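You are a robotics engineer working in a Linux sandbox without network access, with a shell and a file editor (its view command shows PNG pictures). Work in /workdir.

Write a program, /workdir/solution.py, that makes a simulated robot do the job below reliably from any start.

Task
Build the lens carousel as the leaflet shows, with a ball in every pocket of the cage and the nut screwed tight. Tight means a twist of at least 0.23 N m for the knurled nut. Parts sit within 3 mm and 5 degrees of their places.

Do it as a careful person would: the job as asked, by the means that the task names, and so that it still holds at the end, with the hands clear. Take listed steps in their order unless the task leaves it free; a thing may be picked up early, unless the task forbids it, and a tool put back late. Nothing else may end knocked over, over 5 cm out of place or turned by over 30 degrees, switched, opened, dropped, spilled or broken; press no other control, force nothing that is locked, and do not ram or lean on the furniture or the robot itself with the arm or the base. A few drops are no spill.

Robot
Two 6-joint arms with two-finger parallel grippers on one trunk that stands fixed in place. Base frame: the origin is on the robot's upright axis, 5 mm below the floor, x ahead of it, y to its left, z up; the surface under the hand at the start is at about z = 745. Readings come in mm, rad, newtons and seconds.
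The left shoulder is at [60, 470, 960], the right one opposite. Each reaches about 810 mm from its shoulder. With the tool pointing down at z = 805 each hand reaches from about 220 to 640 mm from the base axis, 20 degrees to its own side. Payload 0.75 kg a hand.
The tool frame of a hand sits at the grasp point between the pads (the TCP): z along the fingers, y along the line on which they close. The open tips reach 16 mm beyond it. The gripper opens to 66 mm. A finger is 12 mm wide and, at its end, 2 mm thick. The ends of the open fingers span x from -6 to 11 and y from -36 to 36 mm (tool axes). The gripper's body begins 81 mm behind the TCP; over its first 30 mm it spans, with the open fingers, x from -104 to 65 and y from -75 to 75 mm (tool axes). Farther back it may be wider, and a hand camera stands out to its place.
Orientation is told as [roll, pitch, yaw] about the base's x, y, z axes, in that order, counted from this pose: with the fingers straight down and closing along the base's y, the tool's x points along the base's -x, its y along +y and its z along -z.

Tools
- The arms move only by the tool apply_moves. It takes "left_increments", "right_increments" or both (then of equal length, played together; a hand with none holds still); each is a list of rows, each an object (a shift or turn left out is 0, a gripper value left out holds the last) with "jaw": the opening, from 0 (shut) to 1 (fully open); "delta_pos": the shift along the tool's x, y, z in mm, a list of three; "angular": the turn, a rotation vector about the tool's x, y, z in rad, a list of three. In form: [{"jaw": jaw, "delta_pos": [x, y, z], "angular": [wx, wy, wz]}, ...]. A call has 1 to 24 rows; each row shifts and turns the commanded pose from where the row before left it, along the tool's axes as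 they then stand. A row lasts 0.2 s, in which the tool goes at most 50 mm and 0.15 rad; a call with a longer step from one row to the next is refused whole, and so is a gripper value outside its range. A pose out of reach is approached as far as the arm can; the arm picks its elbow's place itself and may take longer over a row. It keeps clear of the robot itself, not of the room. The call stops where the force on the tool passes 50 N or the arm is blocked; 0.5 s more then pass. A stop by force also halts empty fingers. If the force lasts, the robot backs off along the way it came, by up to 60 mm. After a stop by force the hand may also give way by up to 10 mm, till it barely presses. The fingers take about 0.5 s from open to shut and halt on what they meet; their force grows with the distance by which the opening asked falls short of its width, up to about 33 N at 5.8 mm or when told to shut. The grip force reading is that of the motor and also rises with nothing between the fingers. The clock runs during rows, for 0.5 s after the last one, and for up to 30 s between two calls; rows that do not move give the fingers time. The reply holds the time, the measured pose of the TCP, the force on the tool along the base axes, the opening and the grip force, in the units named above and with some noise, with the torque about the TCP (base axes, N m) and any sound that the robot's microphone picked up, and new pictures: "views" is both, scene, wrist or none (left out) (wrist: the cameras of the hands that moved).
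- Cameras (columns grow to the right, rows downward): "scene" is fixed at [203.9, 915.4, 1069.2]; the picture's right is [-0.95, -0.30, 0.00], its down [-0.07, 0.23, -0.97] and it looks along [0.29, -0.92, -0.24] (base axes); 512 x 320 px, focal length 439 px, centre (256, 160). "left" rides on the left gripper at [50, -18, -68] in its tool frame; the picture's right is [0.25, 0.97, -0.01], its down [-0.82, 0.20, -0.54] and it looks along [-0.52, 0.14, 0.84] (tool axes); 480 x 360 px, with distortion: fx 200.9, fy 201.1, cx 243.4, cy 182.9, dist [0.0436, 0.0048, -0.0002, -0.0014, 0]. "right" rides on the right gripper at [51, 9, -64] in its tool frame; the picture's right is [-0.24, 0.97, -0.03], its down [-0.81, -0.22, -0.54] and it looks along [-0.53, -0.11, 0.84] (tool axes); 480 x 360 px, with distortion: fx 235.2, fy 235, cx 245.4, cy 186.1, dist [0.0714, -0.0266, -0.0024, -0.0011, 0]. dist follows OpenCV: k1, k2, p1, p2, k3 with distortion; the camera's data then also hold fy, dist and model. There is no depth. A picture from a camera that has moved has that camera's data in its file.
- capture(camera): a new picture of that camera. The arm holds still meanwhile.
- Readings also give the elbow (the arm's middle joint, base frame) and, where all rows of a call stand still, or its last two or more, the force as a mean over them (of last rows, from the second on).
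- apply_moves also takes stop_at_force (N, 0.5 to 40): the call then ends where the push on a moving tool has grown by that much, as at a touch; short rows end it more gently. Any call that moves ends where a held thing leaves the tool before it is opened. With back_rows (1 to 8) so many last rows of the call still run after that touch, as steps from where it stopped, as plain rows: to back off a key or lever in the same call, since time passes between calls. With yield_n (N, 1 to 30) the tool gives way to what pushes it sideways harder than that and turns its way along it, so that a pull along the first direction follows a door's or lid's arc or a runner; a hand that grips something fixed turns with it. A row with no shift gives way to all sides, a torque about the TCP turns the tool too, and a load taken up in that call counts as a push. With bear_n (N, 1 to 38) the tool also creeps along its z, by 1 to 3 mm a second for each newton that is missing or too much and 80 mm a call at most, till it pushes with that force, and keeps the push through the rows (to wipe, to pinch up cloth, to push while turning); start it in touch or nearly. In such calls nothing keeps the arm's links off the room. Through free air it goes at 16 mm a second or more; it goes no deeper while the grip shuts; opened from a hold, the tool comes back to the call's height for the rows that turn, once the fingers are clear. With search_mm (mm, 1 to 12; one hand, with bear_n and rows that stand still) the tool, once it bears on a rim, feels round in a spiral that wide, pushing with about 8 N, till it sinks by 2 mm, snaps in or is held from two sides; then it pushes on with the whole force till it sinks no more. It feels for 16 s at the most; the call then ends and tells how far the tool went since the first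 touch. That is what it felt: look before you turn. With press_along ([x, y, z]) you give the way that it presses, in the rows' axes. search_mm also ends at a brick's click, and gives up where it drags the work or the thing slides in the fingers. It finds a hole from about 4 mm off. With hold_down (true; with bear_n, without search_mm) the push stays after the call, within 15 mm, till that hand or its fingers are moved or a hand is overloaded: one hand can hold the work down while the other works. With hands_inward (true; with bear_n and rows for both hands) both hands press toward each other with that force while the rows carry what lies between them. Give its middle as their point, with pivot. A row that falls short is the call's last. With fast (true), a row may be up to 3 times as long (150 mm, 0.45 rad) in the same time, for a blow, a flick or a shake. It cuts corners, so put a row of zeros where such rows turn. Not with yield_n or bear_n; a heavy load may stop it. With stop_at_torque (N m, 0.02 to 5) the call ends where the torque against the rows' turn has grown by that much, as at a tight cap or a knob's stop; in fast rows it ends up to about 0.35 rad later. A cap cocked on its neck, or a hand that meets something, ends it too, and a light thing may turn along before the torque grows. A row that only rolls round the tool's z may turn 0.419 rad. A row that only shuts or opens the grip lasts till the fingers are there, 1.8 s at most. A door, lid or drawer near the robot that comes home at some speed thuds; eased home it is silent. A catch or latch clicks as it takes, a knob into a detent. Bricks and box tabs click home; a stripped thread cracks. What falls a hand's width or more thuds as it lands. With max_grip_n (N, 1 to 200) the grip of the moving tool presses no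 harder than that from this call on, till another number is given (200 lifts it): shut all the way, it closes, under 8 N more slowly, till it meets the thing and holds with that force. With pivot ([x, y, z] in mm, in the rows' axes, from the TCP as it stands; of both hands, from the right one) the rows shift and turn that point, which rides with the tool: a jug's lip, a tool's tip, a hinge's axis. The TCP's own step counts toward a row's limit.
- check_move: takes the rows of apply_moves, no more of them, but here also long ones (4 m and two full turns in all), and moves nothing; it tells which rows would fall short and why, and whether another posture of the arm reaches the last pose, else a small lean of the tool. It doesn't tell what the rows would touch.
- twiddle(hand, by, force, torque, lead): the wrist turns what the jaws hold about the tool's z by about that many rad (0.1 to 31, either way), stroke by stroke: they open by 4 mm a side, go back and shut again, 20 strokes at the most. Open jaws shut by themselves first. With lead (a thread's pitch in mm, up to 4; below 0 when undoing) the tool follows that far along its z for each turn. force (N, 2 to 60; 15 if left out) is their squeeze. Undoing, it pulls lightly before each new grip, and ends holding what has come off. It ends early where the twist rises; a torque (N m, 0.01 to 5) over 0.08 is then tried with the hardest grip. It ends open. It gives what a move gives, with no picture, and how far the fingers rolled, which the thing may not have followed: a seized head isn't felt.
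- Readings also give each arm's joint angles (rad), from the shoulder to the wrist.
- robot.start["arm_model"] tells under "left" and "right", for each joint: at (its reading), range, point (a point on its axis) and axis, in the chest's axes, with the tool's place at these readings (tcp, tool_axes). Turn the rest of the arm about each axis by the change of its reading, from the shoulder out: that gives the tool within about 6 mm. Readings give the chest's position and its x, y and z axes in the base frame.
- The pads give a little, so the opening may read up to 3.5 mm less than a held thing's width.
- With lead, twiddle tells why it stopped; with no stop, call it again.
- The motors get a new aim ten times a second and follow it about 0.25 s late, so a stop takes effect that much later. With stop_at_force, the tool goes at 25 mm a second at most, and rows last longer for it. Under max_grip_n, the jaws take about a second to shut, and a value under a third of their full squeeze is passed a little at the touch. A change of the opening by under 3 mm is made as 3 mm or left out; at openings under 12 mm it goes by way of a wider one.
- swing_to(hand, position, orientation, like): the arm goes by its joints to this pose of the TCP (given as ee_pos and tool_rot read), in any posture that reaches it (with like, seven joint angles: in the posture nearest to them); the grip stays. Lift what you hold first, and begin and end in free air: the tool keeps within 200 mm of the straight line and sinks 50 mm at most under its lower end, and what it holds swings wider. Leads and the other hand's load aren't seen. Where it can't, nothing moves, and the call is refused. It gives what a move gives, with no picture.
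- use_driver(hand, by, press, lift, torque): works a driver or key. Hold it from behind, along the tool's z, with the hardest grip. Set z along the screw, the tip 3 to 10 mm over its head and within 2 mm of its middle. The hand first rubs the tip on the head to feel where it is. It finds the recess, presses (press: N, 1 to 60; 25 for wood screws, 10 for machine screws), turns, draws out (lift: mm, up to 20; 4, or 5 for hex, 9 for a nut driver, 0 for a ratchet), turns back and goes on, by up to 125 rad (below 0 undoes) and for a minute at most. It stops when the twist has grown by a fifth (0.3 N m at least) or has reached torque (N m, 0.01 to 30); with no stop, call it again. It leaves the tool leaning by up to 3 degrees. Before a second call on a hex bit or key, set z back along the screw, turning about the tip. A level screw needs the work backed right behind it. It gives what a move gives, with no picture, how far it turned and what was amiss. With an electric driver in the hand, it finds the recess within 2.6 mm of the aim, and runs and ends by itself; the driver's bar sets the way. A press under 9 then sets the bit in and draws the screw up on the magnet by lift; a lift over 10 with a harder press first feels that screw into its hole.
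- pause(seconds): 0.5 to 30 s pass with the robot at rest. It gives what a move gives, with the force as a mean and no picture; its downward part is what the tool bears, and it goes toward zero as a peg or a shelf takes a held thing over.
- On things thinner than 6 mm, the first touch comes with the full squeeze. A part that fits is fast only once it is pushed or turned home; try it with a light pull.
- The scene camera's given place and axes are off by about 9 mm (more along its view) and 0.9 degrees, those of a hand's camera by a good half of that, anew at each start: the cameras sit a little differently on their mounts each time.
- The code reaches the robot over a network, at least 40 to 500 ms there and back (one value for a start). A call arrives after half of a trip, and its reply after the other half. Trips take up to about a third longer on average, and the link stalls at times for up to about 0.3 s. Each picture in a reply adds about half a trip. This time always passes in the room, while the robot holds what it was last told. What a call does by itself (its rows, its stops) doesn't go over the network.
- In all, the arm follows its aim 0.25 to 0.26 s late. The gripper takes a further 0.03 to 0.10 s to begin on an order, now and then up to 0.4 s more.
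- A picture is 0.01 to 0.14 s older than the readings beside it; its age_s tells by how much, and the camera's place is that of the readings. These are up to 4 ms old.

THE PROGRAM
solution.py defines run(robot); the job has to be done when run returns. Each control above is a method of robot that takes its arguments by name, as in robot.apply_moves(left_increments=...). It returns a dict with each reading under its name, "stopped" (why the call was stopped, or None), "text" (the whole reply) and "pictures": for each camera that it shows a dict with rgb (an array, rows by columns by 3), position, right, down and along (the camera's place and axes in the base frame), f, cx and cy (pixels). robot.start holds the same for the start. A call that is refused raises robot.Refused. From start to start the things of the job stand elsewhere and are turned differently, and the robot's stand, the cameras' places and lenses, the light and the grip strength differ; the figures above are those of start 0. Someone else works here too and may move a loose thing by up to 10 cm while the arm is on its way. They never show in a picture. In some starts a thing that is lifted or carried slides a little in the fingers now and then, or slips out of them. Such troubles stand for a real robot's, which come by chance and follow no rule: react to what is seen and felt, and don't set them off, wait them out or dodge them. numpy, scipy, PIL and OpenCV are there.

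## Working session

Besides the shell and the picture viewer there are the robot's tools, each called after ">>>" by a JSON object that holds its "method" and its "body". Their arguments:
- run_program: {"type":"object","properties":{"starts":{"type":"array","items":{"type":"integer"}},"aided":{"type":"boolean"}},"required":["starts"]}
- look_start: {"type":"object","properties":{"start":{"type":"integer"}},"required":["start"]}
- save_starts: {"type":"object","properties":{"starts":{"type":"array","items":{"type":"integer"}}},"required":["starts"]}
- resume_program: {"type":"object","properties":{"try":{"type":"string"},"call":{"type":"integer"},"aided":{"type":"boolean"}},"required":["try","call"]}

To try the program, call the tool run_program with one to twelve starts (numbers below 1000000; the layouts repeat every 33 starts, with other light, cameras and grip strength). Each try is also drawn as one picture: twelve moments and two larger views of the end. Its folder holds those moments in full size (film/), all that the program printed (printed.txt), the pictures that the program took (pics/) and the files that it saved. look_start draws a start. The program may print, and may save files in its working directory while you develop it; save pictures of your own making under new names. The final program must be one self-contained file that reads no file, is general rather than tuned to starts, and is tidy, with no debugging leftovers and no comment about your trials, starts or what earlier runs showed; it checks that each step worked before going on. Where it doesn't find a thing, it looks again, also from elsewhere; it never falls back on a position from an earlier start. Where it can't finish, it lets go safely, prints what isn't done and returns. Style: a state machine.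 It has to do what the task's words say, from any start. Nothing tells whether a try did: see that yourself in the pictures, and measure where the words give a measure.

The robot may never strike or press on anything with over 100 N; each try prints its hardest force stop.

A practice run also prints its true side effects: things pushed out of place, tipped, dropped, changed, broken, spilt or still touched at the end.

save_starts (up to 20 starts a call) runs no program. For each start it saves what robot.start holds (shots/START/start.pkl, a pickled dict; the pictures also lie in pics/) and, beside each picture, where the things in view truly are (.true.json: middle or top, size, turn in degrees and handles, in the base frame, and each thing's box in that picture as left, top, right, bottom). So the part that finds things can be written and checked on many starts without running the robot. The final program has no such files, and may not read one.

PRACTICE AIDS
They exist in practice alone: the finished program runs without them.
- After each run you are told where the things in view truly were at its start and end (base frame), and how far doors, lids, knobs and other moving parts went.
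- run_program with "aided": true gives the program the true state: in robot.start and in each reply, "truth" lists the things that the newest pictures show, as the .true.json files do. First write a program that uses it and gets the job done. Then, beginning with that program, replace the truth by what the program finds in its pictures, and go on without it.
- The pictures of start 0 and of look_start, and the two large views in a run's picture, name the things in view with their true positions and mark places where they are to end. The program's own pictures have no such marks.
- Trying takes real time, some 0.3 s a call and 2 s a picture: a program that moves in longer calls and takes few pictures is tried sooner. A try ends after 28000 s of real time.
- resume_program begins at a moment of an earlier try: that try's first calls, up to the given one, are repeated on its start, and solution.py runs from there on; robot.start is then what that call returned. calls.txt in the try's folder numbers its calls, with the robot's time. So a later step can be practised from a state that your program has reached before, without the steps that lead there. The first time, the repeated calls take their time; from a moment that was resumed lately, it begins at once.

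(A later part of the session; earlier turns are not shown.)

```bash
cd /workdir && cat src/a_arm.py src/b_cam.py
```

```text
"""Builds the lens carousel: race, bush, cage, nine balls, thrust disc, platter, washer and nut.

All lengths are in mm and all angles in rad. A hand's pose is that of the point between its
fingertips, corrected for the joint errors that the cameras reveal.
"""
from dataclasses import dataclass, field, replace
from functools import lru_cache

import cv2
import numpy as np
from scipy.spatial import cKDTree
from scipy.spatial.transform import Rotation

UP = np.array([0.0, 0.0, 1.0])
FINGERS_DOWN = np.diag([-1.0, 1.0, -1.0])
TIP = np.array([2.0, 0.0, 16.0])
FULL_OPENING = 66.0
WRIST_NEAREST, WRIST_REACH, WRIST_ROLL = 175.0, 594.0, 2.92
TRUNK_GAP = 233.0  # the least x of the gripper's body
JOINTS = [0, 1, 3, 4, 5, 6]
SIDEWAYS_ONLY = np.array([0.4, 0.4, 0, 0, 0, 0])
JOINT_STIFFNESS = np.array([120.0, 240.0, 240.0, 60.0, 100.0, 8.0])
JOINT_PLAY = np.array([0.002, 0.013, 0.007, 0.003, 0.005, 0.005])


class Trouble(Exception):
    """A step did not work out; the state machine decides what to try next."""


# ---------------------------------------------------------------- geometry

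def turn(vector):
    return cv2.Rodrigues(np.asarray(vector, float))[0]


def turn_vector(rotation):
    return Rotation.from_matrix(rotation).as_rotvec()


def attitude(heading, lean=0.0):
    """Fingers down, facing the heading, with the tips swung forward by the lean."""
    return turn([0, 0, heading]) @ turn([0, -lean, 0]) @ FINGERS_DOWN


def direction(angle):
    return np.stack([np.cos(angle), np.sin(angle), np.zeros_like(angle)], -1)


def bearing(vector):
    return np.arctan2(vector[1], vector[0])


def flat(vector):
    """Horizontal length."""
    return np.hypot(vector[..., 0], vector[..., 1])


def at_height(point, z):
    return np.array([point[0], point[1], z], float)


def wrap(angle, period=2 * np.pi):
    return (angle + period / 2) % period - period / 2


def lattice(*axes):
    return np.stack(np.meshgrid(*axes, indexing="ij"), -1).reshape(-1, len(axes))


def robust_step(residuals, x, weight, width, stiffness, rest=0.0):
    """One Gauss-Newton step under a Cauchy loss, with springs that pull x toward rest."""
    r = residuals(x)
    jacobian = np.array([(residuals(x + d) - r) / 0.01 for d in 0.01 * np.eye(len(x))]).T
    w = weight / (width ** 2 + r ** 2)
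    normal = jacobian.T @ (jacobian * w[:, None]) + np.diag(stiffness)
    return x - np.linalg.solve(normal, jacobian.T @ (w * r) + stiffness * (x - rest))


# ---------------------------------------------------------------- arms

class Arm:
    """One arm: its kinematics, its readings, and moves that make up for its soft joints."""

    def __init__(self, robot, side):
        self.robot, self.side = robot, side
        self.sign = 1 if side == "left" else -1
        model, chest = robot.start["arm_model"][side], np.array(robot.start["chest position"])
        self.home = np.array(model["at"])[JOINTS]
        self.limits = np.array(model["range"])[JOINTS]
        self.points = np.array(model["point"])[JOINTS] + chest
        self.axes = np.array(model["axis"])[JOINTS]
        self.axes /= np.linalg.norm(self.axes, axis=1, keepdims=True)
        self.home_tcp = np.array(model["tcp"]) + chest
        self.home_axes = turn(turn_vector(np.array(model["tool_axes"]).T))
        self.shoulder = self.points[1]
        self.lengths = np.linalg.norm(np.diff(self.points[[1, 2, 4]], axis=0), axis=1)
        self.tip_to_wrist = (self.points[4] - self.home_tcp) @ self.home_axes - TIP
        self.handedness = np.sign(self.axes[5] @ self.home_axes[:, 2])
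        self.error = np.zeros(9)  # joint offsets in hundredths of a rad, then the stand's shift
        self.trim = np.zeros(6)  # what the command must exceed the goal by: shift, then turn
        self.flank = np.zeros(6)  # the side of its play that each joint was last driven to
        self.bend = np.zeros(6)  # how far the joints are sent on in order to press
        self.read(robot.start)
        self.command = self.chain(self.q)[:2]
        self.goal = self.pose()

    def chain(self, q):
        """TCP position, tool axes and Jacobian at the given joint angles."""
        rotation, shift, points, axes = np.eye(3), np.zeros(3), [], []
        for point, axis, angle in zip(self.points, self.axes, q - self.home):
            points.append(rotation @ point + shift)
            axes.append(rotation @ axis)
            step = turn(axis * angle)
            shift = shift + rotation @ (point - step @ point)
            rotation = rotation @ step
        tcp = rotation @ self.home_tcp + shift
        jacobian = np.vstack([np.cross(axes, tcp - np.array(points)).T, np.array(axes).T])
        return tcp, rotation @ self.home_axes, jacobian

    def pose(self, q=None):
        tcp, axes, _ = self.chain((self.q if q is None else q) + self.error[:6] / 100)
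        return tcp + self.error[6:] + axes @ TIP, axes

    @property
    def tip(self):
        return self.pose()[0]

    def wrist(self, tip, axes):
        """Where the wrist is for this pose, counted from the shoulder."""
        return tip - self.error[6:] + axes @ self.tip_to_wrist - self.shoulder

    def arm_angles(self, wrist):
        """Swing, shoulder and elbow angles for a place of the wrist, up to constants."""
        (upper, fore), span = self.lengths, np.linalg.norm(wrist)
        lift = np.arcsin(wrist[2] / span) + np.arccos((upper ** 2 + span ** 2 - fore ** 2) / (2 * upper * span))
        bend = np.arccos((span ** 2 - upper ** 2 - fore ** 2) / (2 * upper * fore))
        return np.array([bearing(wrist) * self.axes[0, 2], -lift, bend])

    def solve(self, tip, axes):
        """Joint readings at which the hand has this pose, or None if it is out of reach."""
        wrist = self.wrist(tip, axes)
        if np.linalg.norm(wrist) > self.lengths.sum() - 2:
            return None
        q = self.home.copy()
        q[:3] += wrap(self.arm_angles(wrist) - self.arm_angles(self.points[4] - self.shoulder))
        frame = np.array([self.axes[3], self.axes[4], np.cross(self.axes[3], self.axes[4])])
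        rest = self.home_axes @ self.chain(q)[1].T @ axes @ self.home_axes.T @ turn(self.axes[4] * self.home[4])
        q[3:] = wrap(Rotation.from_matrix(frame @ rest @ frame.T).as_euler("XYX") + self.home[3:] * [1, 0, 1])
        q -= self.error[:6] / 100
        q[5] = np.clip(q[5], -WRIST_ROLL, WRIST_ROLL)
        inside = (q > self.limits[:, 0] + 0.04) & (q < self.limits[:, 1] - 0.04)
        return q if inside.all() and q[4] > 0.1 else None

    def reaches(self, tip, axes):
        """Whether the pose is well within reach and away from the wrist's singularity."""
        wrist = self.wrist(tip, axes)
        if np.linalg.norm(wrist) > WRIST_REACH or flat(wrist) < WRIST_NEAREST or tip[0] - 105 * axes[0, 2] < TRUNK_GAP:
            return False
        q = self.solve(tip, axes)
        return q is not None and q[4] > 0.3 and abs(q[3]) < 2.2 and abs(q[5]) < 2.6

    def within_reach(self, tip, axes):
        """The pose, shifted if it is too far out or too near the robot."""
        tip = np.r_[max(tip[0], TRUNK_GAP + 105 * axes[0, 2] + 4), tip[1:]]
        wrist = self.wrist(tip, axes)
        radius = np.clip(flat(wrist), WRIST_NEAREST, np.sqrt(WRIST_REACH ** 2 - wrist[2] ** 2))
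        return tip + (radius - flat(wrist)) * direction(bearing(wrist)), axes

    def read(self, reply):
        """Takes over a reply; the finer TCP reading refines the rounded joint angles."""
        self.reply = reply
        q = np.array(self.reading("joint angles"))[JOINTS]
        tcp, axes, jacobian = self.chain(q)
        measured = Rotation.from_euler("xyz", self.reading("tool_rot")).as_matrix() @ FINGERS_DOWN
        weight = np.repeat([10.0, 2000.0], 3)
        jacobian = jacobian * weight[:, None]
        gap = weight * np.r_[self.reading("ee_pos") - tcp, turn_vector(measured @ axes.T)]
        self.q = q + np.linalg.solve(jacobian.T @ jacobian + 4e6 * np.eye(6), jacobian.T @ gap)
        self.opening = self.reading("grip_width")

    def reading(self, name):
        return self.reply[f"{self.side}_{name}"]

    def play(self, rows, **options):
        for first in range(0, len(rows), 24):
            self.read(self.robot.apply_moves(**{f"{self.side}_increments": rows[first:first + 24]}, **options))
            short = [key for key in self.reply if key.startswith(f"{self.side} hand ")]
            reason = self.reply["stopped"] or (short[0] if short else None)
            if reason:
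                log('   stop', self.side, reason)  #D
                self.command, self.goal, self.bend = self.chain(self.q)[:2], self.pose(), np.zeros(6)
                raise Trouble(reason)

    def rows_to(self, tcp, axes):
        """Rows that take the commanded pose to the given one."""
        origin, origin_axes = self.command
        swing = turn_vector(origin_axes.T @ axes)
        count = int(max(np.linalg.norm(tcp - origin) / 49, np.linalg.norm(swing) / 0.145)) + 1
        rows = []
        for t in np.arange(1, count + 1) / count:
            here, now = self.command
            self.command = origin + (tcp - origin) * t, origin_axes @ turn(swing * t)
            rows.append({"delta_pos": (now.T @ (self.command[0] - here)).tolist(),
                         "angular": turn_vector(now.T @ self.command[1]).tolist()})
        return rows

    def path(self, first, end, step):
        """Joint angles on the way from the given ones to a pose, or None if there is no way.

        The wrist circles the shoulder and the fingertips change their height evenly.
        """
        last = self.solve(*end)
        if first is None or last is None:
            return None
        start = self.pose(first)
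        origin, target = (np.array([bearing(self.wrist(*pose)), flat(self.wrist(*pose)), pose[0][2]])
                          for pose in (start, end))
        count = int(max(np.linalg.norm(end[0] - start[0]) / step, abs(last - first).max() / 0.12)) + 1
        path = []
        for t in np.arange(1, count + 1) / count:
            axes = self.pose(first + (last - first) * t)[1]
            swing, radius, height = origin + (target - origin) * t
            path.append(self.solve(at_height(radius * direction(swing) - self.wrist(np.zeros(3), axes), height), axes))
        return None if any(q is None for q in path) else path

    def move(self, tip, axes=None, step=35.0, learn=0.7, press=0.0, slack=24.0):
        """Goes to a pose and learns from where the hand came to rest; it gives up if that is off by the slack.

        With press, the joints are sent on by as much as a purely upward force would bend them back,
        which lets a free hand sink by that many mm and makes a blocked one push straight down.
        """
        tip, axes = np.array(tip, float), self.goal[1] if axes is None else axes
        path = self.path(self.q, (tip, axes), step)
        if path is None:
            raise Trouble(f"the {self.side} hand cannot get there")
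        self.goal, before, rows = (tip, axes), self.q + self.bend, []
        for q in path:
            levers = self.chain(q)[2][2]
            self.bend = -press * (levers / JOINT_STIFFNESS) / (levers ** 2 / JOINT_STIFFNESS).sum()
            self.flank = np.clip(self.flank + (q + self.bend - before) / 0.001, -1, 1)
            before = q + self.bend
            tcp, now, _ = self.chain(before + self.flank * JOINT_PLAY)
            rows += self.rows_to(tcp + self.trim[:3], turn(self.trim[3:]) @ now)
        self.play(rows)
        here, now = self.pose()
        log('   mv', self.side[0], tip, 'e', here - tip, 'trim', self.trim[:3], 'F', self.reading('force'), self.opening, *([f'press {press}'] if press else []))  #D
        if np.linalg.norm(tip - here) > slack + press:
            self.relax()
            raise Trouble(f"the {self.side} hand is held up")
        self.trim += learn * np.r_[np.clip(tip - here, -8, 8), turn_vector(axes @ now.T)]

    def relax(self):
        """Stops pushing against whatever the hand touches."""
        self.bend, self.flank = np.zeros(6), np.zeros(6)
        self.move(*self.pose(), learn=0, slack=np.inf)

    def settle(self, tip, sideways=1.5, upright=2.0, tries=4):
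        """Repeats a move until the fingertips rest within the tolerances."""
        for _ in range(tries):
            miss = self.tip - tip
            if flat(miss) < sideways and abs(miss[2]) < upright:
                break
            self.move(tip, step=12, learn=0.35)

    def descend(self, tip):
        """Goes down to a place without bearing on what is in the way; returns by how much it stays above."""
        self.move(tip, step=10, learn=SIDEWAYS_ONLY)
        for _ in range(2):
            miss = self.tip - tip
            if flat(miss) > 1.8 or abs(miss[2]) > 1.3:
                self.move(self.goal[0] - np.clip(miss[2], -1.5, 2) * UP, learn=SIDEWAYS_ONLY)
        short = self.tip[2] - tip[2]
        if self.tip[2] > self.goal[0][2] + 4:
            self.move(tip + (short + 0.5) * UP, learn=0)
        return short

    def roll(self, angle, step=0.41, **options):
        """Turns the last joint alone; a positive angle screws in."""
        count = int(abs(angle) / step) + 1
        self.command = self.command[0], self.command[1] @ turn(angle * UP)
        self.goal = self.goal[0], self.goal[1] @ turn(angle * UP)
        self.play([{"angular": [0, 0, angle / count]}] * count, **options)

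    def roll_back(self):
        self.roll(0.07 - WRIST_ROLL - self.handedness * self.q[5])

    def set_jaw(self, opening):
        if abs(opening - self.opening) > 1.5:
            self.play([{"jaw": float(np.clip(opening / FULL_OPENING, 0, 1))}])

    def feel(self, name, count):
        """The upward part of the force or torque, as a mean over several readings."""
        values = []
        for _ in range(count):
            self.play([{}])
            values.append(self.reading(name)[2])
        return np.mean(values)
# ---------------------------------------------------------------- cameras

# Corners of a finger in the tool frame, with y counted outward from its pad.
FINGER = np.array([(7.63, 2.16, 16), (7.63, 0, 16), (-2.05, 0, 16), (14.9, 17.8, -20), (-15.1, 3.57, -20),
                   (-2, 2, 16), (15, 3.5, -20), (-15, 18, -20), (-29, 7, -58), (24, 32, -45), (24, 6, -45)])
# Stretches of its silhouette: two corners, and the shares of the way between them that are used.
FINGER_EDGES = [(3, 0, np.linspace(0, 0.92, 20)), (1, 2, np.linspace(0.2, 0.8, 8)),
                (2, 4, np.linspace(0.05, 1, 20))]
# Log red, green and blue to brightness, redness and yellowness.
TONES = np.array([[1 / 3, 1 / 3, 1 / 3], [1.2, -1.2, 0], [0.6, 0.6, -1.2]], np.float32)


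def sample(image, pixels):
    """Interpolated image values at an array of pixel positions."""
    count = pixels.size // 2
    grid = np.zeros((count // 512 + 1, 512, 2), np.float32)
    grid.reshape(-1, 2)[:count] = pixels.reshape(-1, 2)
    values = cv2.remap(image, grid, None, cv2.INTER_LINEAR, borderMode=cv2.BORDER_REPLICATE)
    return values.reshape((-1,) + image.shape[2:])[:count].reshape(pixels.shape[:-1] + image.shape[2:])


def normals(pixels, ahead):
    """Unit normals of a picture curve, from its points and points a little farther along."""
    along = ahead - pixels
    along /= np.linalg.norm(along, axis=-1, keepdims=True) + 1e-9
    return np.stack([-along[..., 1], along[..., 0]], -1)


class Camera:
    """A hand's camera: its lens and where it sits in the tool frame."""

    def __init__(self, arm):
        self.arm = arm
        picture = arm.robot.start["pictures"][arm.side]
        self.focus = np.array([picture["f"], picture.get("fy", picture["f"])])
        self.centre = np.array([picture["cx"], picture["cy"]])
        self.distortion = np.array(picture.get("dist", np.zeros(5)), float)
        self.size = picture["rgb"].shape[:2]
        self.acuity = 0.3  # the fine contrast with which it shows a polished ball
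        tool = Rotation.from_euler("xyz", arm.reading("tool_rot")).as_matrix() @ FINGERS_DOWN
        self.place = tool.T @ (np.array(picture["position"]) - arm.reading("ee_pos"))
        self.axes = tool.T @ turn(turn_vector(np.array([picture[k] for k in ("right", "down", "along")]).T))

    def pixels(self, points):
        """Where points given in the camera's own frame appear."""
        depth = np.maximum(points[..., 2], 1.0)
        x, y = points[..., 0] / depth, points[..., 1] / depth
        r = np.minimum(x * x + y * y, 2.6)
        k1, k2, p1, p2, k3 = self.distortion
        gain = 1 + r * (k1 + r * (k2 + r * k3))
        bent = [x * gain + 2 * p1 * x * y + p2 * (r + 2 * x * x), y * gain + p1 * (r + 2 * y * y) + 2 * p2 * x * y]
        return np.stack(bent, -1) * self.focus + self.centre

    def rays(self, pixels):
        lens = np.array([[self.focus[0], 0, self.centre[0]], [0, self.focus[1], self.centre[1]], [0, 0, 1]])
        straight = cv2.undistortPoints(np.array(pixels, float).reshape(-1, 1, 2), lens, self.distortion)
        rays = np.c_[straight[:, 0], np.ones(len(straight))]
        return rays / np.linalg.norm(rays, axis=1, keepdims=True)

    def clear_pixels(self, opening):
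        """1 where the picture shows the room, 0 on the fingers and at the border."""
        mask = np.ones(self.size, np.uint8)
        for side in (-1, 1):
            corners = (FINGER + [0, opening / 2, 0]) * [1, side, 1]
            pixels = self.pixels((corners - self.place) @ self.axes)
            cv2.fillConvexPoly(mask, cv2.convexHull(pixels.astype(np.int32)), 0)
        return cv2.erode(mask, np.ones((9, 9)), borderType=cv2.BORDER_CONSTANT, borderValue=0)

    def fit_mount(self, views):
        """Measures the camera's place and its sharpness on the outline of the open fingers."""
        grey = np.mean([view.colour.mean(2) for view in views], 0)
        opening = np.mean([view.opening for view in views])
        points, ahead = [], []
        for side in (-1, 1):
            corners = (FINGER + [0, opening / 2, 0]) * [1, side, 1]
            for a, b, shares in FINGER_EDGES:
                points.append(corners[a] + np.outer(shares, corners[b] - corners[a]))
                ahead.append(points[-1] + 0.01 * side * (corners[b] - corners[a]))
        points, ahead = np.vstack(points), np.vstack(ahead)

        def seen(x, what=points):
            return self.pixels((what - self.place - x[:3]) @ turn(x[3:] / 100) @ self.axes)

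        tips = points[:, 2] > 4
        normal = normals(seen(np.zeros(6)), seen(np.zeros(6), ahead))
        shifts = lattice(*[np.arange(-28.0, 28.1)] * 3)
        votes = np.zeros(len(shifts))
        for point, outward in zip(points[tips], normal[tips]):
            pixels = self.pixels((point - self.place - shifts) @ self.axes)
            votes += np.clip(np.log(sample(grey, pixels + 2 * outward) / sample(grey, pixels - 2 * outward)), -0.3, 0.4)
        x = np.r_[shifts[votes.argmax()], 0, 0, 0]
        for reach in (8, 5, 3, 2, 1.5, 1.5):
            pixels, offsets = seen(x), np.arange(-reach, reach + 0.01, 0.25)
            line = pixels[:, None] + normal[:, None] * offsets[:, None]
            rise = sample(grey, line + 0.7 * normal[:, None]) - sample(grey, line - 0.7 * normal[:, None])
            crest = np.clip(rise - 0.7 * rise.max(1, keepdims=True), 0, None) + 1e-9
            edges = pixels + normal * (crest @ offsets / crest.sum(1))[:, None]
            inside = ((pixels > 3) & (pixels < np.array(self.size[::-1]) - 4)).all(1)
            weight = np.clip(rise.max(1) / 15, 0, 1) ** 2 * inside
            for _ in range(3):
                x = robust_step(lambda y: ((seen(y) - edges) * normal).sum(1), x, weight, reach / 5,
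                                np.repeat([0.05, 2.5], 3))
        log('mount', self.arm.side, x, np.median(abs(((seen(x) - edges) * normal).sum(1))), weight.mean())  #D
        near, far = (sample(grey, seen(x) + d * normal) - sample(grey, seen(x) - d * normal) for d in (0.7, 4))
        sharpness = np.clip(np.percentile((near / np.maximum(far, 1))[inside], 70), 0.35, 0.7)
        self.acuity = 0.3 * (sharpness / 0.6) ** 1.5 * (self.focus[0] / 220) ** 2.3
        self.place, self.axes = self.place + x[:3], turn(x[3:] / 100) @ self.axes

    def look(self):
        """Lets the hand come to rest and takes a picture."""
        self.arm.play([{}], views="wrist")
        pictures = self.arm.reply.get("pictures") or {}
        if self.arm.side not in pictures:
            pictures = self.arm.robot.capture(camera=self.arm.side)["pictures"]
        return View(self, pictures[self.arm.side])


class View:
    """A hand camera's picture with the joint readings that it was taken at."""

    def __init__(self, camera, picture):
        self.camera, self.q, self.opening = camera, camera.arm.q, camera.arm.opening
        self.rgb = picture["rgb"]  #D
        self.colour = cv2.GaussianBlur(picture["rgb"].astype(np.float32), (0, 0), 0.7) + 25
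        self.update()

    def locate(self):
        tip, axes = self.camera.arm.pose(self.q)
        self.eye, self.axes = tip + axes @ (self.camera.place - TIP), axes @ self.camera.axes

    def update(self):
        self.locate()
        self.clear = self.camera.clear_pixels(self.opening)
        self.level = np.median(self.colour[self.clear > 0].mean(1))

    def pixels(self, points):
        return self.camera.pixels((points - self.eye) @ self.axes)

    def tones(self, pixels):
        return np.log(sample(self.colour, pixels) / self.level) @ TONES.T

    def features(self):
        """Rays (camera frame) and descriptors of the picture's distinct spots."""
        grey = np.clip((np.log(self.colour).mean(2) - 3.3) * 108, 0, 255).astype(np.uint8)
        spots, descriptors = cv2.SIFT_create(500, contrastThreshold=0.015).detectAndCompute(
            grey, cv2.erode(self.clear, np.ones((9, 9))))
        if len(spots) < 2:
            return np.zeros((0, 3)), np.zeros((0, 128))
        return self.camera.rays([s.pt for s in spots]), np.sqrt(descriptors / descriptors.sum(1, keepdims=True))


def matching_rays(views):
    """Spots that two views share: the two views' indices and the two rays."""
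    features = [view.features() for view in views]
    pairs, rays = [], []
    for i, (rays_i, marks_i) in enumerate(features):
        for j, (rays_j, marks_j) in enumerate(features[:i]):
            if not len(rays_i) or not len(rays_j):
                continue
            distance = 1 - marks_i @ marks_j.T
            best, nearest = distance.argmin(1), np.sort(distance, 1)[:, :2]
            good = (nearest[:, 0] < 0.55 * nearest[:, 1]) & (distance.argmin(0)[best] == np.arange(len(best)))
            pairs += [(i, j)] * good.sum()
            rays += list(zip(rays_i[good], rays_j[best[good]]))
    return np.array(pairs), np.array(rays)


def calibrate(arms, views):
    """Finds the arms' joint offsets and shifts at which the rays of shared spots meet; returns those spots."""
    pairs, rays = matching_rays(views)
    if len(pairs) < 60:
        raise Trouble("the pictures have too little in common to calibrate the arms")

    def sight_lines(x):
        for arm, error in zip(arms, x.reshape(len(arms), -1)):
            arm.error = error
        for view in views:
            view.locate()
        axes = np.array([view.axes for view in views])[pairs]
        return np.array([view.eye for view in views])[pairs], np.einsum("nkij,nkj->nki", axes, rays)

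    def misses(x):
        eyes, lines = sight_lines(x)
        across = np.cross((eyes[:, 1] - eyes[:, 0])[:, None], lines)
        return (across[:, 0] * lines[:, 1]).sum(1) / np.sqrt((across ** 2).sum((1, 2)) + 1)

    x = np.concatenate([arm.error for arm in arms])
    spread = np.tile([1.5, 1.5, 1.5, 5, 5, 5, 5, 5, 3], len(arms))
    for width in np.geomspace(0.06, 0.002, 24):
        x = robust_step(misses, x, 0.3, width, spread ** -2.0)
    met = abs(misses(x)) < 0.003
    same = np.array([v.camera.arm.sign for v in views])[pairs].sum(1)  #D
    log('calib', x, [(int((same == k).sum()), int(met[same == k].sum())) for k in (-2, 0, 2)], np.median(abs(misses(x))[met]) * 1e3)  #D
    eyes, lines = sight_lines(x)
    met &= (lines[:, 0] * lines[:, 1]).sum(1) < 0.99
    off_line = np.eye(3) - lines[met, :, :, None] * lines[met, :, None, :]
    spots = np.linalg.solve(off_line.sum(1), (off_line @ eyes[met, :, :, None]).sum(1))[..., 0]
    company = cKDTree(spots).query_ball_point(spots, 6.0, return_length=True)
    return spots[company >= 4]
```

```bash
cd /workdir && cat src/c_parts.py src/d_scene.py
```

```text
# ---------------------------------------------------------------- parts

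@dataclass(frozen=True)
class Kind:
    """A round part at nominal size."""
    name: str
    tubes: tuple  # coaxial bodies: outer radius, inner radius, bottom, top
    rims: tuple  # circles that show as edges: radius, height; the first two are the plainest
    colours: tuple = ()  # circles of known colour: radius, height, colour

    @property
    def radius(self):
        return self.tubes[0][0]

    @property
    def height(self):
        return self.tubes[-1][3]


# Lowest and highest brightness (against the picture's median), redness and yellowness.
WOOD = ((-1.2, 0.25, 0.25), (1.2, 1.0, 1.5))
STEEL = ((-1.5, -0.13, -0.2), (1.5, 0.15, 0.22))
WHITE = ((0.0, -0.12, -0.15), (2.0, 0.17, 0.27))
BLACK = ((-2.5, -0.12, -0.17), (-0.35, 0.13, 0.2))
BRASS = ((-1.2, 0.0, 0.85), (1.4, 0.5, 2.5))
BRONZE = ((-1.2, 0.26, 0.38), (1.2, 0.8, 1.2))
MIRRORING_BRONZE = ((-1.2, 0.1, 0.2), (1.2, 0.8, 1.2))

BASE = Kind("base", ((85, 0, 0, 15), (32.7, 0, 15, 22), (4, 0, 22, 83.5)),
            ((85, 15), (32, 22.2), (85, 0), (32.7, 15), (3.2, 83.5)), ((60, 15, WOOD), (22, 22, STEEL)))
RACE = Kind("race", ((56, 33.5, 0, 6),),
            ((56, 6), (33.5, 6), (56, 0), (33.5, 0)), ((38, 6, STEEL), (52, 6, STEEL)))
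BUSH = Kind("bush", ((8, 4.5, 0, 43.5),),
            ((8, 42), (4.5, 43.5), (8, 0)), ((8, 22, MIRRORING_BRONZE), (6.2, 43.5, BRONZE)))
CAGE = Kind("cage", ((58, 8.5, 0, 4.5), (14, 8.5, 4.5, 13)),
            ((58, 4.5), (8.5, 13), (58, 0), (14, 13)), ((27, 4.5, WHITE),))
BALL = Kind("ball", ((8, 0, 2, 14),),
            ((8, 8), (5.7, 12)), ((3.5, 14, STEEL),))
DISC = Kind("disc", ((56, 8.5, 0, 2), (14, 8.5, 2, 11.5)),
            ((56, 2), (8.5, 11.5), (56, 0), (14, 11.5)), ((24, 2, STEEL), (45, 2, STEEL)))
PLATTER = Kind("platter", ((85, 8.5, 0, 11.5), (22.5, 8.5, 11.5, 25.5)),
               ((85, 11.5), (8.5, 25.5), (85, 0), (22, 25.5)), ((55, 11.5, WOOD), (15, 25.5, WOOD)))
WASHER = Kind("washer", ((14, 4.8, 0, 3),),
              ((14, 3), (4.8, 3), (14, 0), (4.8, 0)), ((9.5, 3, BRASS),))
NUT = Kind("nut", ((16, 4, 0, 15.8),),
           ((16, 15.8), (4, 15.8), (16, 0)), ((10, 15.8, BLACK),))
POCKETS, POCKET_CIRCLE, POCKET_RADIUS = 9, 45.0, 8.7


def circle(radius, height):
    """Points round a horizontal circle, and its tangents."""
    angles = np.linspace(0, 2 * np.pi, int(18 + 0.8 * radius), endpoint=False)
    return radius * direction(angles) + height * UP, direction(angles + np.pi / 2)


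@lru_cache(maxsize=None)
def skin(kind):
    rings = []
    for outer, inner, bottom, top in kind.tubes:
        rings += [circle(radius, top)[0] for radius in np.arange(outer, inner, -9.0)]
        rings += [circle(outer, height)[0][::2] for height in np.arange(bottom, top - 3, 7.0)]
    return np.vstack(rings)


def ball_outline(eye):
    """A polished ball's silhouette and the horizon that it mirrors."""
    middle = BALL.radius * UP
    sight = (eye - middle) / np.linalg.norm(eye - middle)
    across = np.linalg.svd(sight[None])[2][[1, 2, 0]]
    points, tangents = circle(BALL.radius, 0)
    horizon = sight + points / BALL.radius - 0.08 * UP
    horizon *= BALL.radius / np.linalg.norm(horizon, axis=1, keepdims=True)
    onward = np.roll(horizon, -1, 0) - np.roll(horizon, 1, 0)
    return np.vstack([points @ across, horizon]) + middle, np.vstack([tangents @ across, onward])


def likeness(tones, colour):
    """1 for tones within the colour's range, falling to 0 outside it."""
    outside = (tones - np.clip(tones, *colour)) / [0.3, 0.1, 0.15]
    return np.exp(-(outside ** 2).sum(-1))


@dataclass(eq=False)
class Part:
    """A part somewhere in the room; its foot is the middle of its underside."""
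    kind: Kind
    foot: np.ndarray
    size: float
    axes: np.ndarray = field(default_factory=lambda: np.eye(3))
    score: float = 0.0

    @property
    def tilt(self):
        return np.arccos(np.clip(self.axes[2, 2], -1, 1))

    def world(self, points):
        return self.foot + self.size * points @ self.axes.T

    def local(self, points):
        return (points - self.foot) @ self.axes / self.size

    def changed(self, x):
        """Shifted (mm), turned (hundredths of a rad) and grown (percent)."""
        return replace(self, foot=self.foot + x[:3], axes=turn(x[3:6] / 100) @ self.axes,
                       size=self.size * (1 + x[6] / 100))

    def moved(self, shift):
        return replace(self, foot=self.foot + shift)

    def surface(self):
        """Points all over the part."""
        return self.world(skin(self.kind))

    def distance(self, points):
        """About how far the points are from the part, its holes counted as solid."""
        points = self.local(points)
        return self.size * np.min([np.max([flat(points) - radius, bottom - points[..., 2], points[..., 2] - top], 0)
                                   for radius, _, bottom, top in self.kind.tubes], 0)

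    def pockets(self):
        """Middles of the cage's pockets at its upper face, in its own frame."""
        return POCKET_CIRCLE * direction(np.arange(POCKETS) * 2 * np.pi / POCKETS) + CAGE.tubes[0][3] * UP

    def outline(self, eye):
        """Edge points and their tangents as seen from the eye, in the part's own frame."""
        eye = self.local(eye)
        if self.kind is BALL:
            return ball_outline(eye)
        curves = [circle(*rim) for rim in self.kind.rims]
        for radius, _, bottom, top in self.kind.tubes:
            if top - bottom > 20 and flat(eye) > radius:
                heights = np.arange(bottom + 2, top - 2, 2.5)[:, None] * UP
                for angle in bearing(eye) + np.array([-1, 1]) * np.arccos(radius / flat(eye)):
                    curves.append((radius * direction(angle) + heights, np.tile(UP, (len(heights), 1))))
        if self.kind is CAGE:
            points, tangents = circle(POCKET_RADIUS, 0)
            curves += [(points[::2] + middle, tangents[::2]) for middle in self.pockets()]
        return tuple(np.vstack(column) for column in zip(*curves))

    def hides(self, points, eye):
        """Which of the points this part covers from the eye."""
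        points = self.local(points)
        sight = self.local(eye) - points
        nearest = -(points[:, :2] * sight[:, :2]).sum(1) / (flat(sight) ** 2 + 1e-9)
        covered = np.zeros(len(points), bool)
        for outer, inner, bottom, top in self.kind.tubes:
            enter, leave = np.sort(np.clip([(z - points[:, 2]) / (sight[:, 2] + 1e-9)
                                            for z in (bottom + 0.1, top - 0.1)], 0, 1), 0)
            radii = [flat(points + t[:, None] * sight) for t in (enter, leave, np.clip(nearest, enter, leave))]
            covered |= (leave > enter) & (radii[2] < outer - 0.1) & (np.maximum(*radii[:2]) > inner + 0.1)
        return covered

    def visible(self, view, others=()):
        """The outline's points that show in a view: own frame, pixels and picture normals."""
        points, tangents = self.outline(view.eye)
        world = self.world(points)
        pixels = view.pixels(world)
        shown = (sample(view.clear, pixels) > 0) & ((world - view.eye) @ view.axes[:, 2] > 20)
        for part in (*others, self):
            if shown.any() and (part is not self or self.kind is not BALL):
                shown &= ~part.hides(world, view.eye)
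        normal = normals(pixels, view.pixels(self.world(points + 0.1 * tangents)))
        return points[shown], pixels[shown], normal[shown]


def edge_agreement(view, pixels, normal, spacing=1.0):
    """Near 1 where the picture has a clear edge across the normal, about 0 on plain or busy ground."""
    along = normal[..., ::-1] * [1, -1]
    across, lengthwise = (((view.tones(pixels + spacing * d) - view.tones(pixels - spacing * d)) ** 2).sum(-1)
                          for d in (normal, along))
    return (across - lengthwise) / (across + lengthwise + 0.01)


def nearest_edges(view, pixels, normal, reach):
    """The best edge within reach along each normal, and how far to trust it."""
    offsets = np.arange(-reach, reach + 0.01, 0.25)
    normal, along = normal[:, None], (normal[:, ::-1] * [1, -1])[:, None]
    line = pixels[:, None] + normal * offsets[:, None]
    before, after = (np.mean([sample(view.colour, line + side * normal + a * along) for a in (-1, 0, 1)], 0)
                     for side in (-0.7, 0.7))
    rise = np.linalg.norm((after - before) / before.mean(1, keepdims=True) @ TONES.T, axis=2)
    peaks = np.zeros_like(rise)
    peaks[:, 1:-1] = rise[:, 1:-1] * (rise[:, 1:-1] >= np.maximum(rise[:, :-2], rise[:, 2:]))
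    best = (peaks * np.exp(-(offsets / reach) ** 2)).argmax(1)
    index = np.arange(len(pixels))
    return line[index, best], np.clip(peaks[index, best] / 0.12, 0, 1) ** 2


def fit(part, views, others=(), shift=5.0, rise=5.0, tilt=0.0, grow=0.0, reaches=(5, 3, 2, 1.5)):
    """Fits a part to the edges in the views; the arguments tell how far off it may be."""
    spread = np.array([shift, shift, rise, 100 * tilt, 100 * tilt, 10 * (part.kind is CAGE), 100 * grow]) + 1e-3
    x = np.zeros(7)
    for reach in reaches:
        sights = [(view, *part.changed(x).visible(view, others)) for view in views]
        matches = [(view, points, normal, *nearest_edges(view, pixels, normal, reach))
                   for view, points, pixels, normal in sights if len(points) > 5]
        if not matches:
            return replace(part, score=0.0)

        def misses(y):
            trial = part.changed(y)
            return np.concatenate([((view.pixels(trial.world(points)) - edges) * normal).sum(1)
                                   for view, points, normal, edges, _ in matches])

        trust = 0.2 * np.concatenate([match[-1] for match in matches])
        for _ in range(2):
            x = robust_step(misses, x, trust, reach / 3, spread ** -2.0)
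    part = part.changed(x)
    agreement = np.concatenate([edge_agreement(view, *part.visible(view, others)[1:]) for view, *_ in matches])
    part.score = agreement.sum() / (len(agreement) + 5)
    return part


def snap(part, views, shifts, others=()):
    """The part moved by that one of the shifts at which its outline agrees best with the views."""
    total = np.zeros(len(shifts))
    for view in views:
        points, _, normal = part.visible(view, others)
        some = slice(None, None, len(points) // 120 + 1)
        pixels = view.pixels(part.world(points[some]) + shifts[:, None])
        total += (edge_agreement(view, pixels, normal[some], 1.5) * sample(view.clear, pixels)).sum(1)
    return part.moved(shifts[(total - 0.01 * np.linalg.norm(shifts, axis=1)).argmax()])


def shifts_within(sideways, upright, step):
    across, up = (step * np.arange(-round(span / step), round(span / step) + 1) for span in (sideways, upright / 1.5))
    return lattice(across, across, 1.5 * up)


def best_views(part, views, count=6):
    """The views that show the most of a part, from near and from above."""
    def merit(view):
        sight = view.eye - part.foot
        return len(part.visible(view)[0]) * sight[2] ** 2 / np.linalg.norm(sight) ** 3

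    return sorted(views, key=merit)[-count:]


def colour_match(part, views, others=()):
    """How well the part's least fitting face has its colour, in the better half of the views."""
    matches = []
    for radius, height, colour in part.kind.colours:
        points, values = part.world(circle(radius, height)[0]), []
        for view in views:
            pixels = view.pixels(points)
            shown = sample(view.clear, pixels) > 0
            for other in (*others, part):
                shown &= ~other.hides(points, view.eye)
            if shown.sum() > 3:
                values.append(likeness(view.tones(pixels[shown]), colour).mean())
        matches.append(np.mean(sorted(values)[len(values) // 2:]) if values else 0.0)
    return min(matches)


def sparkle(ball, views, others, unseen):
    """The fine contrast where a ball would be, about 1 for a ball; the last argument stands in if it is hidden."""
    grid, values = lattice(*[np.linspace(-6, 6, 11)] * 2), []
    for view in views:
        sight = (view.eye - ball.foot) / np.linalg.norm(view.eye - ball.foot)
        points = ball.world(7 * UP) + ball.size * grid @ np.linalg.svd(sight[None])[2][1:]
        pixels = view.pixels(points)
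        hidden = any(other.hides(points + 8 * sight, view.eye).any() for other in others)
        if sample(view.clear, pixels).all() and not hidden:
            ripple = cv2.Laplacian(view.tones(pixels)[:, 0].reshape(11, 11), -1).ravel()
            values.append(np.median(abs(ripple[flat(grid) < 4.4])) / view.camera.acuity)
    return np.mean(values) if values else unseen


def turned_to_pockets(cage, views):
    """The cage turned about its axis so that its pockets lie on those in the views."""
    def agreement(trial):
        return sum(edge_agreement(view, *trial.visible(view)[1:], spacing=2.0).sum() for view in views)

    steps = np.linspace(-np.pi / POCKETS, np.pi / POCKETS, 20, endpoint=False)
    return max((replace(cage, axes=cage.axes @ turn(angle * UP)) for angle in steps), key=agreement)


class TopView:
    """Several views blended on horizontal planes; what lies in a plane shows sharply in it."""

    def __init__(self, views, low, high, cell):
        self.views, self.low, self.cell = views, np.array(low[:2], float), cell
        self.coarse = np.ceil((np.array(high[:2]) - self.low) / (8 * cell)).astype(int)
        self.planes = {}

    def place(self, index, z):
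        return at_height(self.low + self.cell * np.array(index), z)

    def pixels(self, points):
        return ((points[..., :2] - self.low) / self.cell)[..., ::-1]

    def plane(self, z):
        """Tones, edge directions (as doubled angles) and coverage at about this height."""
        z = 4 * round(z / 4)
        if z not in self.planes:
            grid = lattice(*(start + self.cell * (8 * np.arange(n) + 3.5) for start, n in zip(self.low, self.coarse)),
                           [z]).reshape(*self.coarse, 3)
            total, cover = 1e-9, 1e-9
            for view in self.views:
                sight = view.eye - grid
                steep = (sight[..., 2] / np.linalg.norm(sight, axis=2)) ** 8 * (200 / sight[..., 2]) ** 2
                maps = cv2.resize(np.dstack([view.pixels(grid), steep]).astype(np.float32), None, fx=8, fy=8)
                soft = np.clip(2 * cv2.blur(view.clear.astype(np.float32), (31, 31), borderType=cv2.BORDER_CONSTANT) - 1, 0, 1)
                values = sample(np.dstack([view.colour / view.level, soft * view.clear]), maps[..., :2])
                weight = values[..., 3:] * maps[..., 2:]
                total, cover = total + weight * values[..., :3], cover + weight
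            tones = np.log(total / cover) @ TONES.T
            seen = cv2.erode((cover[..., 0] > 0.003).astype(np.uint8), np.ones((3, 3)))
            gx, gy = (cv2.Sobel(tones, -1, *order, scale=0.25) for order in ((0, 1), (1, 0)))
< truncated lines 310-326 >
...ts, directions = self.ring(radius * size)
            for channel, along in zip(self.plane(z + height * size)[1], directions):
                shape = shape + cv2.filter2D(channel, -1, weights * along) / 2
        radius, height, colour = kind.colours[-1]
        tones, _, seen = self.plane(z + height * size)
        return shape * (0.2 + cv2.filter2D(likeness(tones, colour) * seen, -1, self.ring(radius * size)[0]))

    def candidates(self, kind, levels, sizes, count):
        """The likeliest places for a part, the best first."""
        options = lattice(levels, sizes)
        best, choice = 0.0, 0
        for index, option in enumerate(options):
            response = self.response(kind, *option)
            best, choice = np.maximum(best, response), np.where(response > best, index, choice)
        window = np.ones((2 * int(min(kind.radius, 30) / self.cell) + 1,) * 2)
        peaks = np.argwhere((best == cv2.dilate(best, window)) & (best > 0.08))
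        parts = []
        for i, j in sorted(peaks, key=lambda peak: -best[tuple(peak)])[:count]:
            z, size = options[choice[i, j]]
            parts.append(Part(kind, self.place((i, j), z), size, score=best[i, j]))
        return parts


def confirm(guess, views, others=(), sideways=6.0, upright=6.0, grow=0.0):
    """Fits a part near a guess and scores it by its edges and its colour."""
    views = best_views(guess, views)
    wide = guess.kind.radius > 50
    part = snap(guess, views, shifts_within(sideways, upright, 1.5), others)
    if part.kind is CAGE:
        part = turned_to_pockets(part, views)
    part = fit(part, views, others, rise=upright / 2, tilt=0.1 * (wide and guess.kind is not BASE), grow=grow,
               reaches=(8, 5, 3, 2, 1.5) if wide else (3, 2, 1.5))
    colour = colour_match(part, views, others)
    if part.kind is BALL:
        part.score *= colour ** 2 * min(1, sparkle(part, views[-3:], others, 1.0) / 0.8)
    else:
        part.score *= np.sqrt(colour)
    return part


def plausible(part, strictness=1.0):
    return part.score > strictness * (0.26 if part.kind is BALL else 0.48)
# ---------------------------------------------------------------- the table

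# The order of assembly, and the height of each part's foot over the table once it is seated.
SEATS = {RACE: 16.0, BUSH: 22.0, CAGE: 22.0, BALL: 20.5, DISC: 36.5, PLATTER: 39.0, WASHER: 65.5, NUT: 68.5}
TABLE_AREA = (170, -620), (800, 740)
PERCHES = np.array([0, 9, 16])  # heights at which things lie: the table, a board, rails or a peg
SPARKLE_LIMIT = 0.43  # between an empty pocket and a filled one
MOST_TRIES = 3  # at one place, between two surveys


def leaflet_points(spots, table):
    """Points all over the leaflet, from the spots of its print that were seen above the table."""
    spots = spots[(spots[:, 2] > table + 55) & (spots[:, 2] < table + 300) & (flat(spots) < 1000)]
    if len(spots) < 30:
        return spots
    corners = spots[np.random.default_rng(0).integers(len(spots), size=(200, 3))]
    faces = np.cross(corners[:, 1] - corners[:, 0], corners[:, 2] - corners[:, 0]) + 1e-9
    faces /= np.linalg.norm(faces, axis=1, keepdims=True)
    inside = abs(spots @ faces.T - (corners[:, 0] * faces).sum(1)) < 4
    best = inside.sum(0).argmax()
    spots, sideways = spots[inside[:, best]], direction(bearing(faces[best]) + np.pi / 2)
    uphill, middle = np.cross(faces[best], sideways), spots.mean(0)
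    if abs(uphill[2]) < 0.3:
        return spots
    extent = (spots - middle) @ sideways
    grid = lattice(np.arange(extent.min() - 50, extent.max() + 50, 12), np.arange(0, 280, 12) + table - middle[2])
    return middle + grid @ [sideways, uphill / uphill[2]]


class Scene:
    """Where things are: the base, the parts stacked on it, the loose parts and the leaflet."""

    def __init__(self, top, spots):
        guesses = top.candidates(BASE, np.arange(720, 770, 8), np.arange(0.9, 1.11, 0.02), 3)
        bases = [base for base in (confirm(guess, top.views, grow=0.03) for guess in guesses) if plausible(base)]
        if not bases:
            raise Trouble("the base is not to be seen")
        self.base = max(bases, key=lambda base: base.score)
        self.size, self.top = self.base.size, top
        self.leaflet = leaflet_points(spots, self.table)
        self.outline = self.table_outline()
        self.stack, self.loose = [], []
        self.tried = []  # the parts that a hand has gone for since the last survey
        self.room = None
        self.cage_axes, self.filled = np.eye(3), np.zeros(POCKETS, bool)
        self.sparkle_limits = np.full(POCKETS, SPARKLE_LIMIT)

    @property
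    def table(self):
        return self.base.foot[2]

    @property
    def missing(self):
        return [kind for kind in SEATS if kind not in self.stack]

    def seat(self, kind, height=None):
        """The part as it sits on the base, or with its foot at the given height on the spindle."""
        foot = self.base.world((SEATS[kind] if height is None else height) * UP)
        return Part(kind, foot, self.size, self.cage_axes if kind is CAGE else np.eye(3))

    def ball_seats(self):
        cage = self.seat(CAGE)
        return [self.seat(BALL).moved(at_height(middle - cage.foot, 0)) for middle in cage.world(cage.pockets())]

    def built(self):
        balls = [ball for ball, filled in zip(self.ball_seats(), self.filled) if filled]
        return [self.base] + [self.seat(kind) for kind in self.stack if kind is not BALL] + balls

    def obstacles(self, without=None, stack=True):
        parts = self.built() * stack + [part for part in self.loose if part is not without]
        return np.vstack([self.leaflet, self.base.foot - 20 * UP] + [part.surface() for part in parts])

    def measure_stack(self, views, others=(), upright=3.0, guess=None):
        """Fits the base with all that is seated on it; it is sought farther off where it fits badly."""
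        layers = [(BASE, 0)] + [(kind, SEATS[kind]) for kind in self.stack if kind is not BALL]
        whole = Kind("stack", tuple((*tube[:2], tube[2] + z, tube[3] + z) for kind, z in layers for tube in kind.tubes),
                     tuple((radius, height + z) for kind, z in layers for radius, height in kind.rims))
        others = [*others, *(part for part in self.built() if part.kind is BALL)]
        stack = Part(whole, self.base.foot if guess is None else at_height(guess, self.table), self.size)
        views = best_views(stack, views)

        def near(start):
            start = snap(start, views, shifts_within(6, upright, 1.5), others)
            return fit(start, views, others, rise=upright / 3, reaches=(3, 2, 1.5))

        found = near(stack)
        if found.score < 0.55:
            found = max(found, near(snap(stack, views, shifts_within(120, 0, 2.5))), key=lambda part: part.score)
        log('  stack', found.foot, 'moved', found.foot - self.base.foot, found.score, truth('base'))  #D
        return found

    def locate_stack(self, views, others=(), upright=3.0, guess=None, beyond=0.0):
        """Notes where the base stands, if it has moved beyond so much; False if it is not seen."""
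        found = self.measure_stack(views, others, upright, guess)
        if found.score > 0.38 and flat(found.foot - self.base.foot) >= beyond:
            self.base = replace(self.base, foot=found.foot)
        return found.score > 0.38

    def seated(self, kind, views):
        """The part as it is seen in its seat, or None; the nut may be anywhere on the thread."""
        seat = self.seat(kind, 72 if kind is NUT else None)
        sideways, upright = {RACE: (2.6, 5.0), NUT: (5.0, 11.0)}.get(kind, (4.0, 4.5))
        part = snap(seat, views, shifts_within(1.5, upright, 0.75), self.built())
        if kind is CAGE:
            part = turned_to_pockets(part, views)
        part = fit(part, views, self.built(), 1, 1, 0.03 * (kind.radius > 50), reaches=(2, 1.5))
        miss = part.foot - seat.foot
        log('  seat?', kind.name, miss, np.degrees(part.tilt), part.score, colour_match(part, views, self.built()), truth(kind.name))  #D
        looks_right = part.score + 0.2 * colour_match(part, views, self.built()) > 0.58
        return part if looks_right and np.hypot(flat(miss) / sideways, (miss[2] - 0.8) / upright) < 1 else None

    def find_stack(self, top):
        """Looks for the base, with all that is on it, all over the table."""
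        self.top = top
        kind = PLATTER if PLATTER in self.stack else replace(BASE, rims=BASE.rims[:1] * 2, colours=((72, 15, WOOD),))
        guesses = top.candidates(kind, [self.table + self.size * SEATS.get(kind, 0)], [self.size], 3)
        return any(self.locate_stack(top.views, guess=guess.foot) for guess in [self.base] + guesses)

    def read_cage(self, views, others=()):
        """Measures how the seated cage is turned; its pockets keep their numbers."""
        cage = turned_to_pockets(self.seat(CAGE), views)
        self.cage_axes = fit(cage, views, [*others, self.seat(BUSH)], 0.5, 0.5, reaches=(3, 2)).axes

    def doubtful_pocket(self, views):
        """A pocket that does not look as filled or as empty as it is believed to be, with its sparkle, or None."""
        self.read_cage(views)
        seen = np.array([sparkle(ball, views, [self.base, self.seat(BUSH)], float(filled))
                         for ball, filled in zip(self.ball_seats(), self.filled)])
        log('  pockets', ' '.join(f'{int(100 * v)}{"*" * any(flat(np.array(t[:2]) - truth("cage")[0][:2] - (b.foot - self.base.foot)[:2]) < 7 for t in truth("l ball") if truth("cage"))}' for v, b in zip(seen, self.ball_seats())))  #D
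        doubts = np.flatnonzero((seen > self.sparkle_limits) != self.filled)
        return (doubts[0], seen[doubts[0]]) if len(doubts) else None

    def note_pocket(self, index, seen, filled):
        """Takes over what was felt in a pocket that looked so; the same look raises no doubt again."""
        self.filled[index] = filled
        self.sparkle_limits[index] = min(SPARKLE_LIMIT, 0.7 * seen) if filled else max(SPARKLE_LIMIT, 1.3 * seen)

    def find(self, kind, top, perches=PERCHES):
        """Loose parts of a kind that show in a top view, the surest first."""
        wanted = POCKETS - self.filled.sum() if kind is BALL else 1
        known = self.built() + [part for part in self.loose if part.kind is not BALL or kind is BALL]
        guesses = top.candidates(kind, self.table + self.size * perches, [self.size], 200)
        found = []
        for guess in [guess for guess in guesses if self.may_lie(guess, known)][:400 // kind.radius]:
            part = confirm(guess, top.views, self.near(guess))
            if plausible(part, 0.6 if kind is BALL else 0.85) and self.may_lie(part, known):
                found.append(part)
        found.sort(key=lambda part: -part.score)
        return [part for rank, part in enumerate(found) if self.may_lie(part, found[:rank])][:wanted]

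    def may_lie(self, part, others):
        """Whether a part is in the open on the table, neither in nor under another, and not tried in vain."""
        column = part.world(np.arange(min(part.kind.height, 6), 40, 3)[:, None] * UP)
        return (self.on_table(part.foot) > -5 and not self.screened(part.foot) and self.tries(part) < MOST_TRIES
                and all(other.distance(column).min() > 0 for other in others) and not self.pocketed(part))

    def pocketed(self, part):
        seats = self.ball_seats() if part.kind is BALL and CAGE in self.stack else []
        return any(flat(part.foot - seat.foot) < 14 for seat in seats)

    def find_near(self, kind, views, spot):
        """Loose parts of a kind in close views of a spot, also on top of the wide parts there."""
        found = self.find(kind, TopView(views, spot - 85 - kind.radius, spot + 85 + kind.radius, 1.1))
        for shelf in self.built() + self.loose:
            if not found and shelf.kind.radius > 50 and flat(shelf.foot - spot) < 90:
                tops = (shelf.foot[2] - self.table) / self.size + np.array(shelf.kind.tubes)[:2, 3]
                found = [part for part in self.find(kind, TopView(views, shelf.foot - 110, shelf.foot + 110, 1.1), tops)
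                         if shelf.distance(part.foot) < 3 + kind.radius / 3 and plausible(part)]
        return found

    def near(self, part):
        return [other for other in self.built() + self.loose if other is not part and flat(other.foot - part.foot) < 130]

    def tries(self, part):
        return sum(other.kind is part.kind and flat(other.foot - part.foot) < 11 for other in self.tried)

    def screened(self, point):
        """Whether the point lies under or behind the leaflet, where only its print can look like a part."""
        way = point - np.arange(0, 150, 10)[:, None] * direction(bearing(point))
        return (flat(self.leaflet[self.leaflet[:, 2] > self.table + 30, None] - way) < 9).any()

    def find_loose(self, top):
        """Looks for all parts that are still needed; one that does not show is taken to lie where it did."""
        before, self.loose, self.tried = self.loose, [], []
        for kind in sorted(self.missing, key=lambda kind: -kind.radius):
            self.loose += self.find(kind, top) or [part for part in before if part.kind is kind]
            log('  found', kind.name, [(p.foot.round().astype(int).tolist(), round(p.score, 2)) for p in self.loose if p.kind is kind])  #D
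        self.room = self.free_room()

    def ground(self):
        """How the top view's tones differ from those of the table round the base, its edges and its coverage."""
        tones, edges, seen = self.top.plane(self.table + 2)
        return tones - np.median(sample(tones, self.top.pixels(self.base.world(circle(100, 0)[0]))), 0), edges, seen

    def table_outline(self):
        change, _, seen = self.ground()
        alike = (abs(change) < [0.7, 0.1, 0.2]).all(2) & seen
        alike = cv2.morphologyEx(alike, cv2.MORPH_OPEN, np.ones((17, 17)))
        return (cv2.convexHull(np.argwhere(alike)) * self.top.cell + self.top.low).astype(np.float32)

    def on_table(self, point):
        """How far inside the table's edge the point lies."""
        return cv2.pointPolygonTest(self.outline, (float(point[0]), float(point[1])), True)

    def free_room(self):
        """A map of how far each spot of the bare table is from its edge and from all but the base."""
        change, edges, seen = self.ground()
        grid = np.moveaxis(np.indices(seen.shape), 0, -1) * self.top.cell + self.top.low
        distance = flat(grid - self.base.foot[:2]) / self.size
        bare = (change @ [0, 1, 0.6] < 0.2) & (seen > 0) & ((np.hypot(*edges) < 0.6) | (distance < 135))
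        bare = cv2.morphologyEx(bare.astype(np.uint8), cv2.MORPH_CLOSE, np.ones((2, 2))) | (distance < BASE.radius + 12)
        for part in self.loose:
            bare &= flat(grid - part.foot[:2]) > part.kind.radius * self.size
        return self.top.cell * cv2.distanceTransform(np.pad(bare, 1), cv2.DIST_L2, 5)[1:-1, 1:-1]
```

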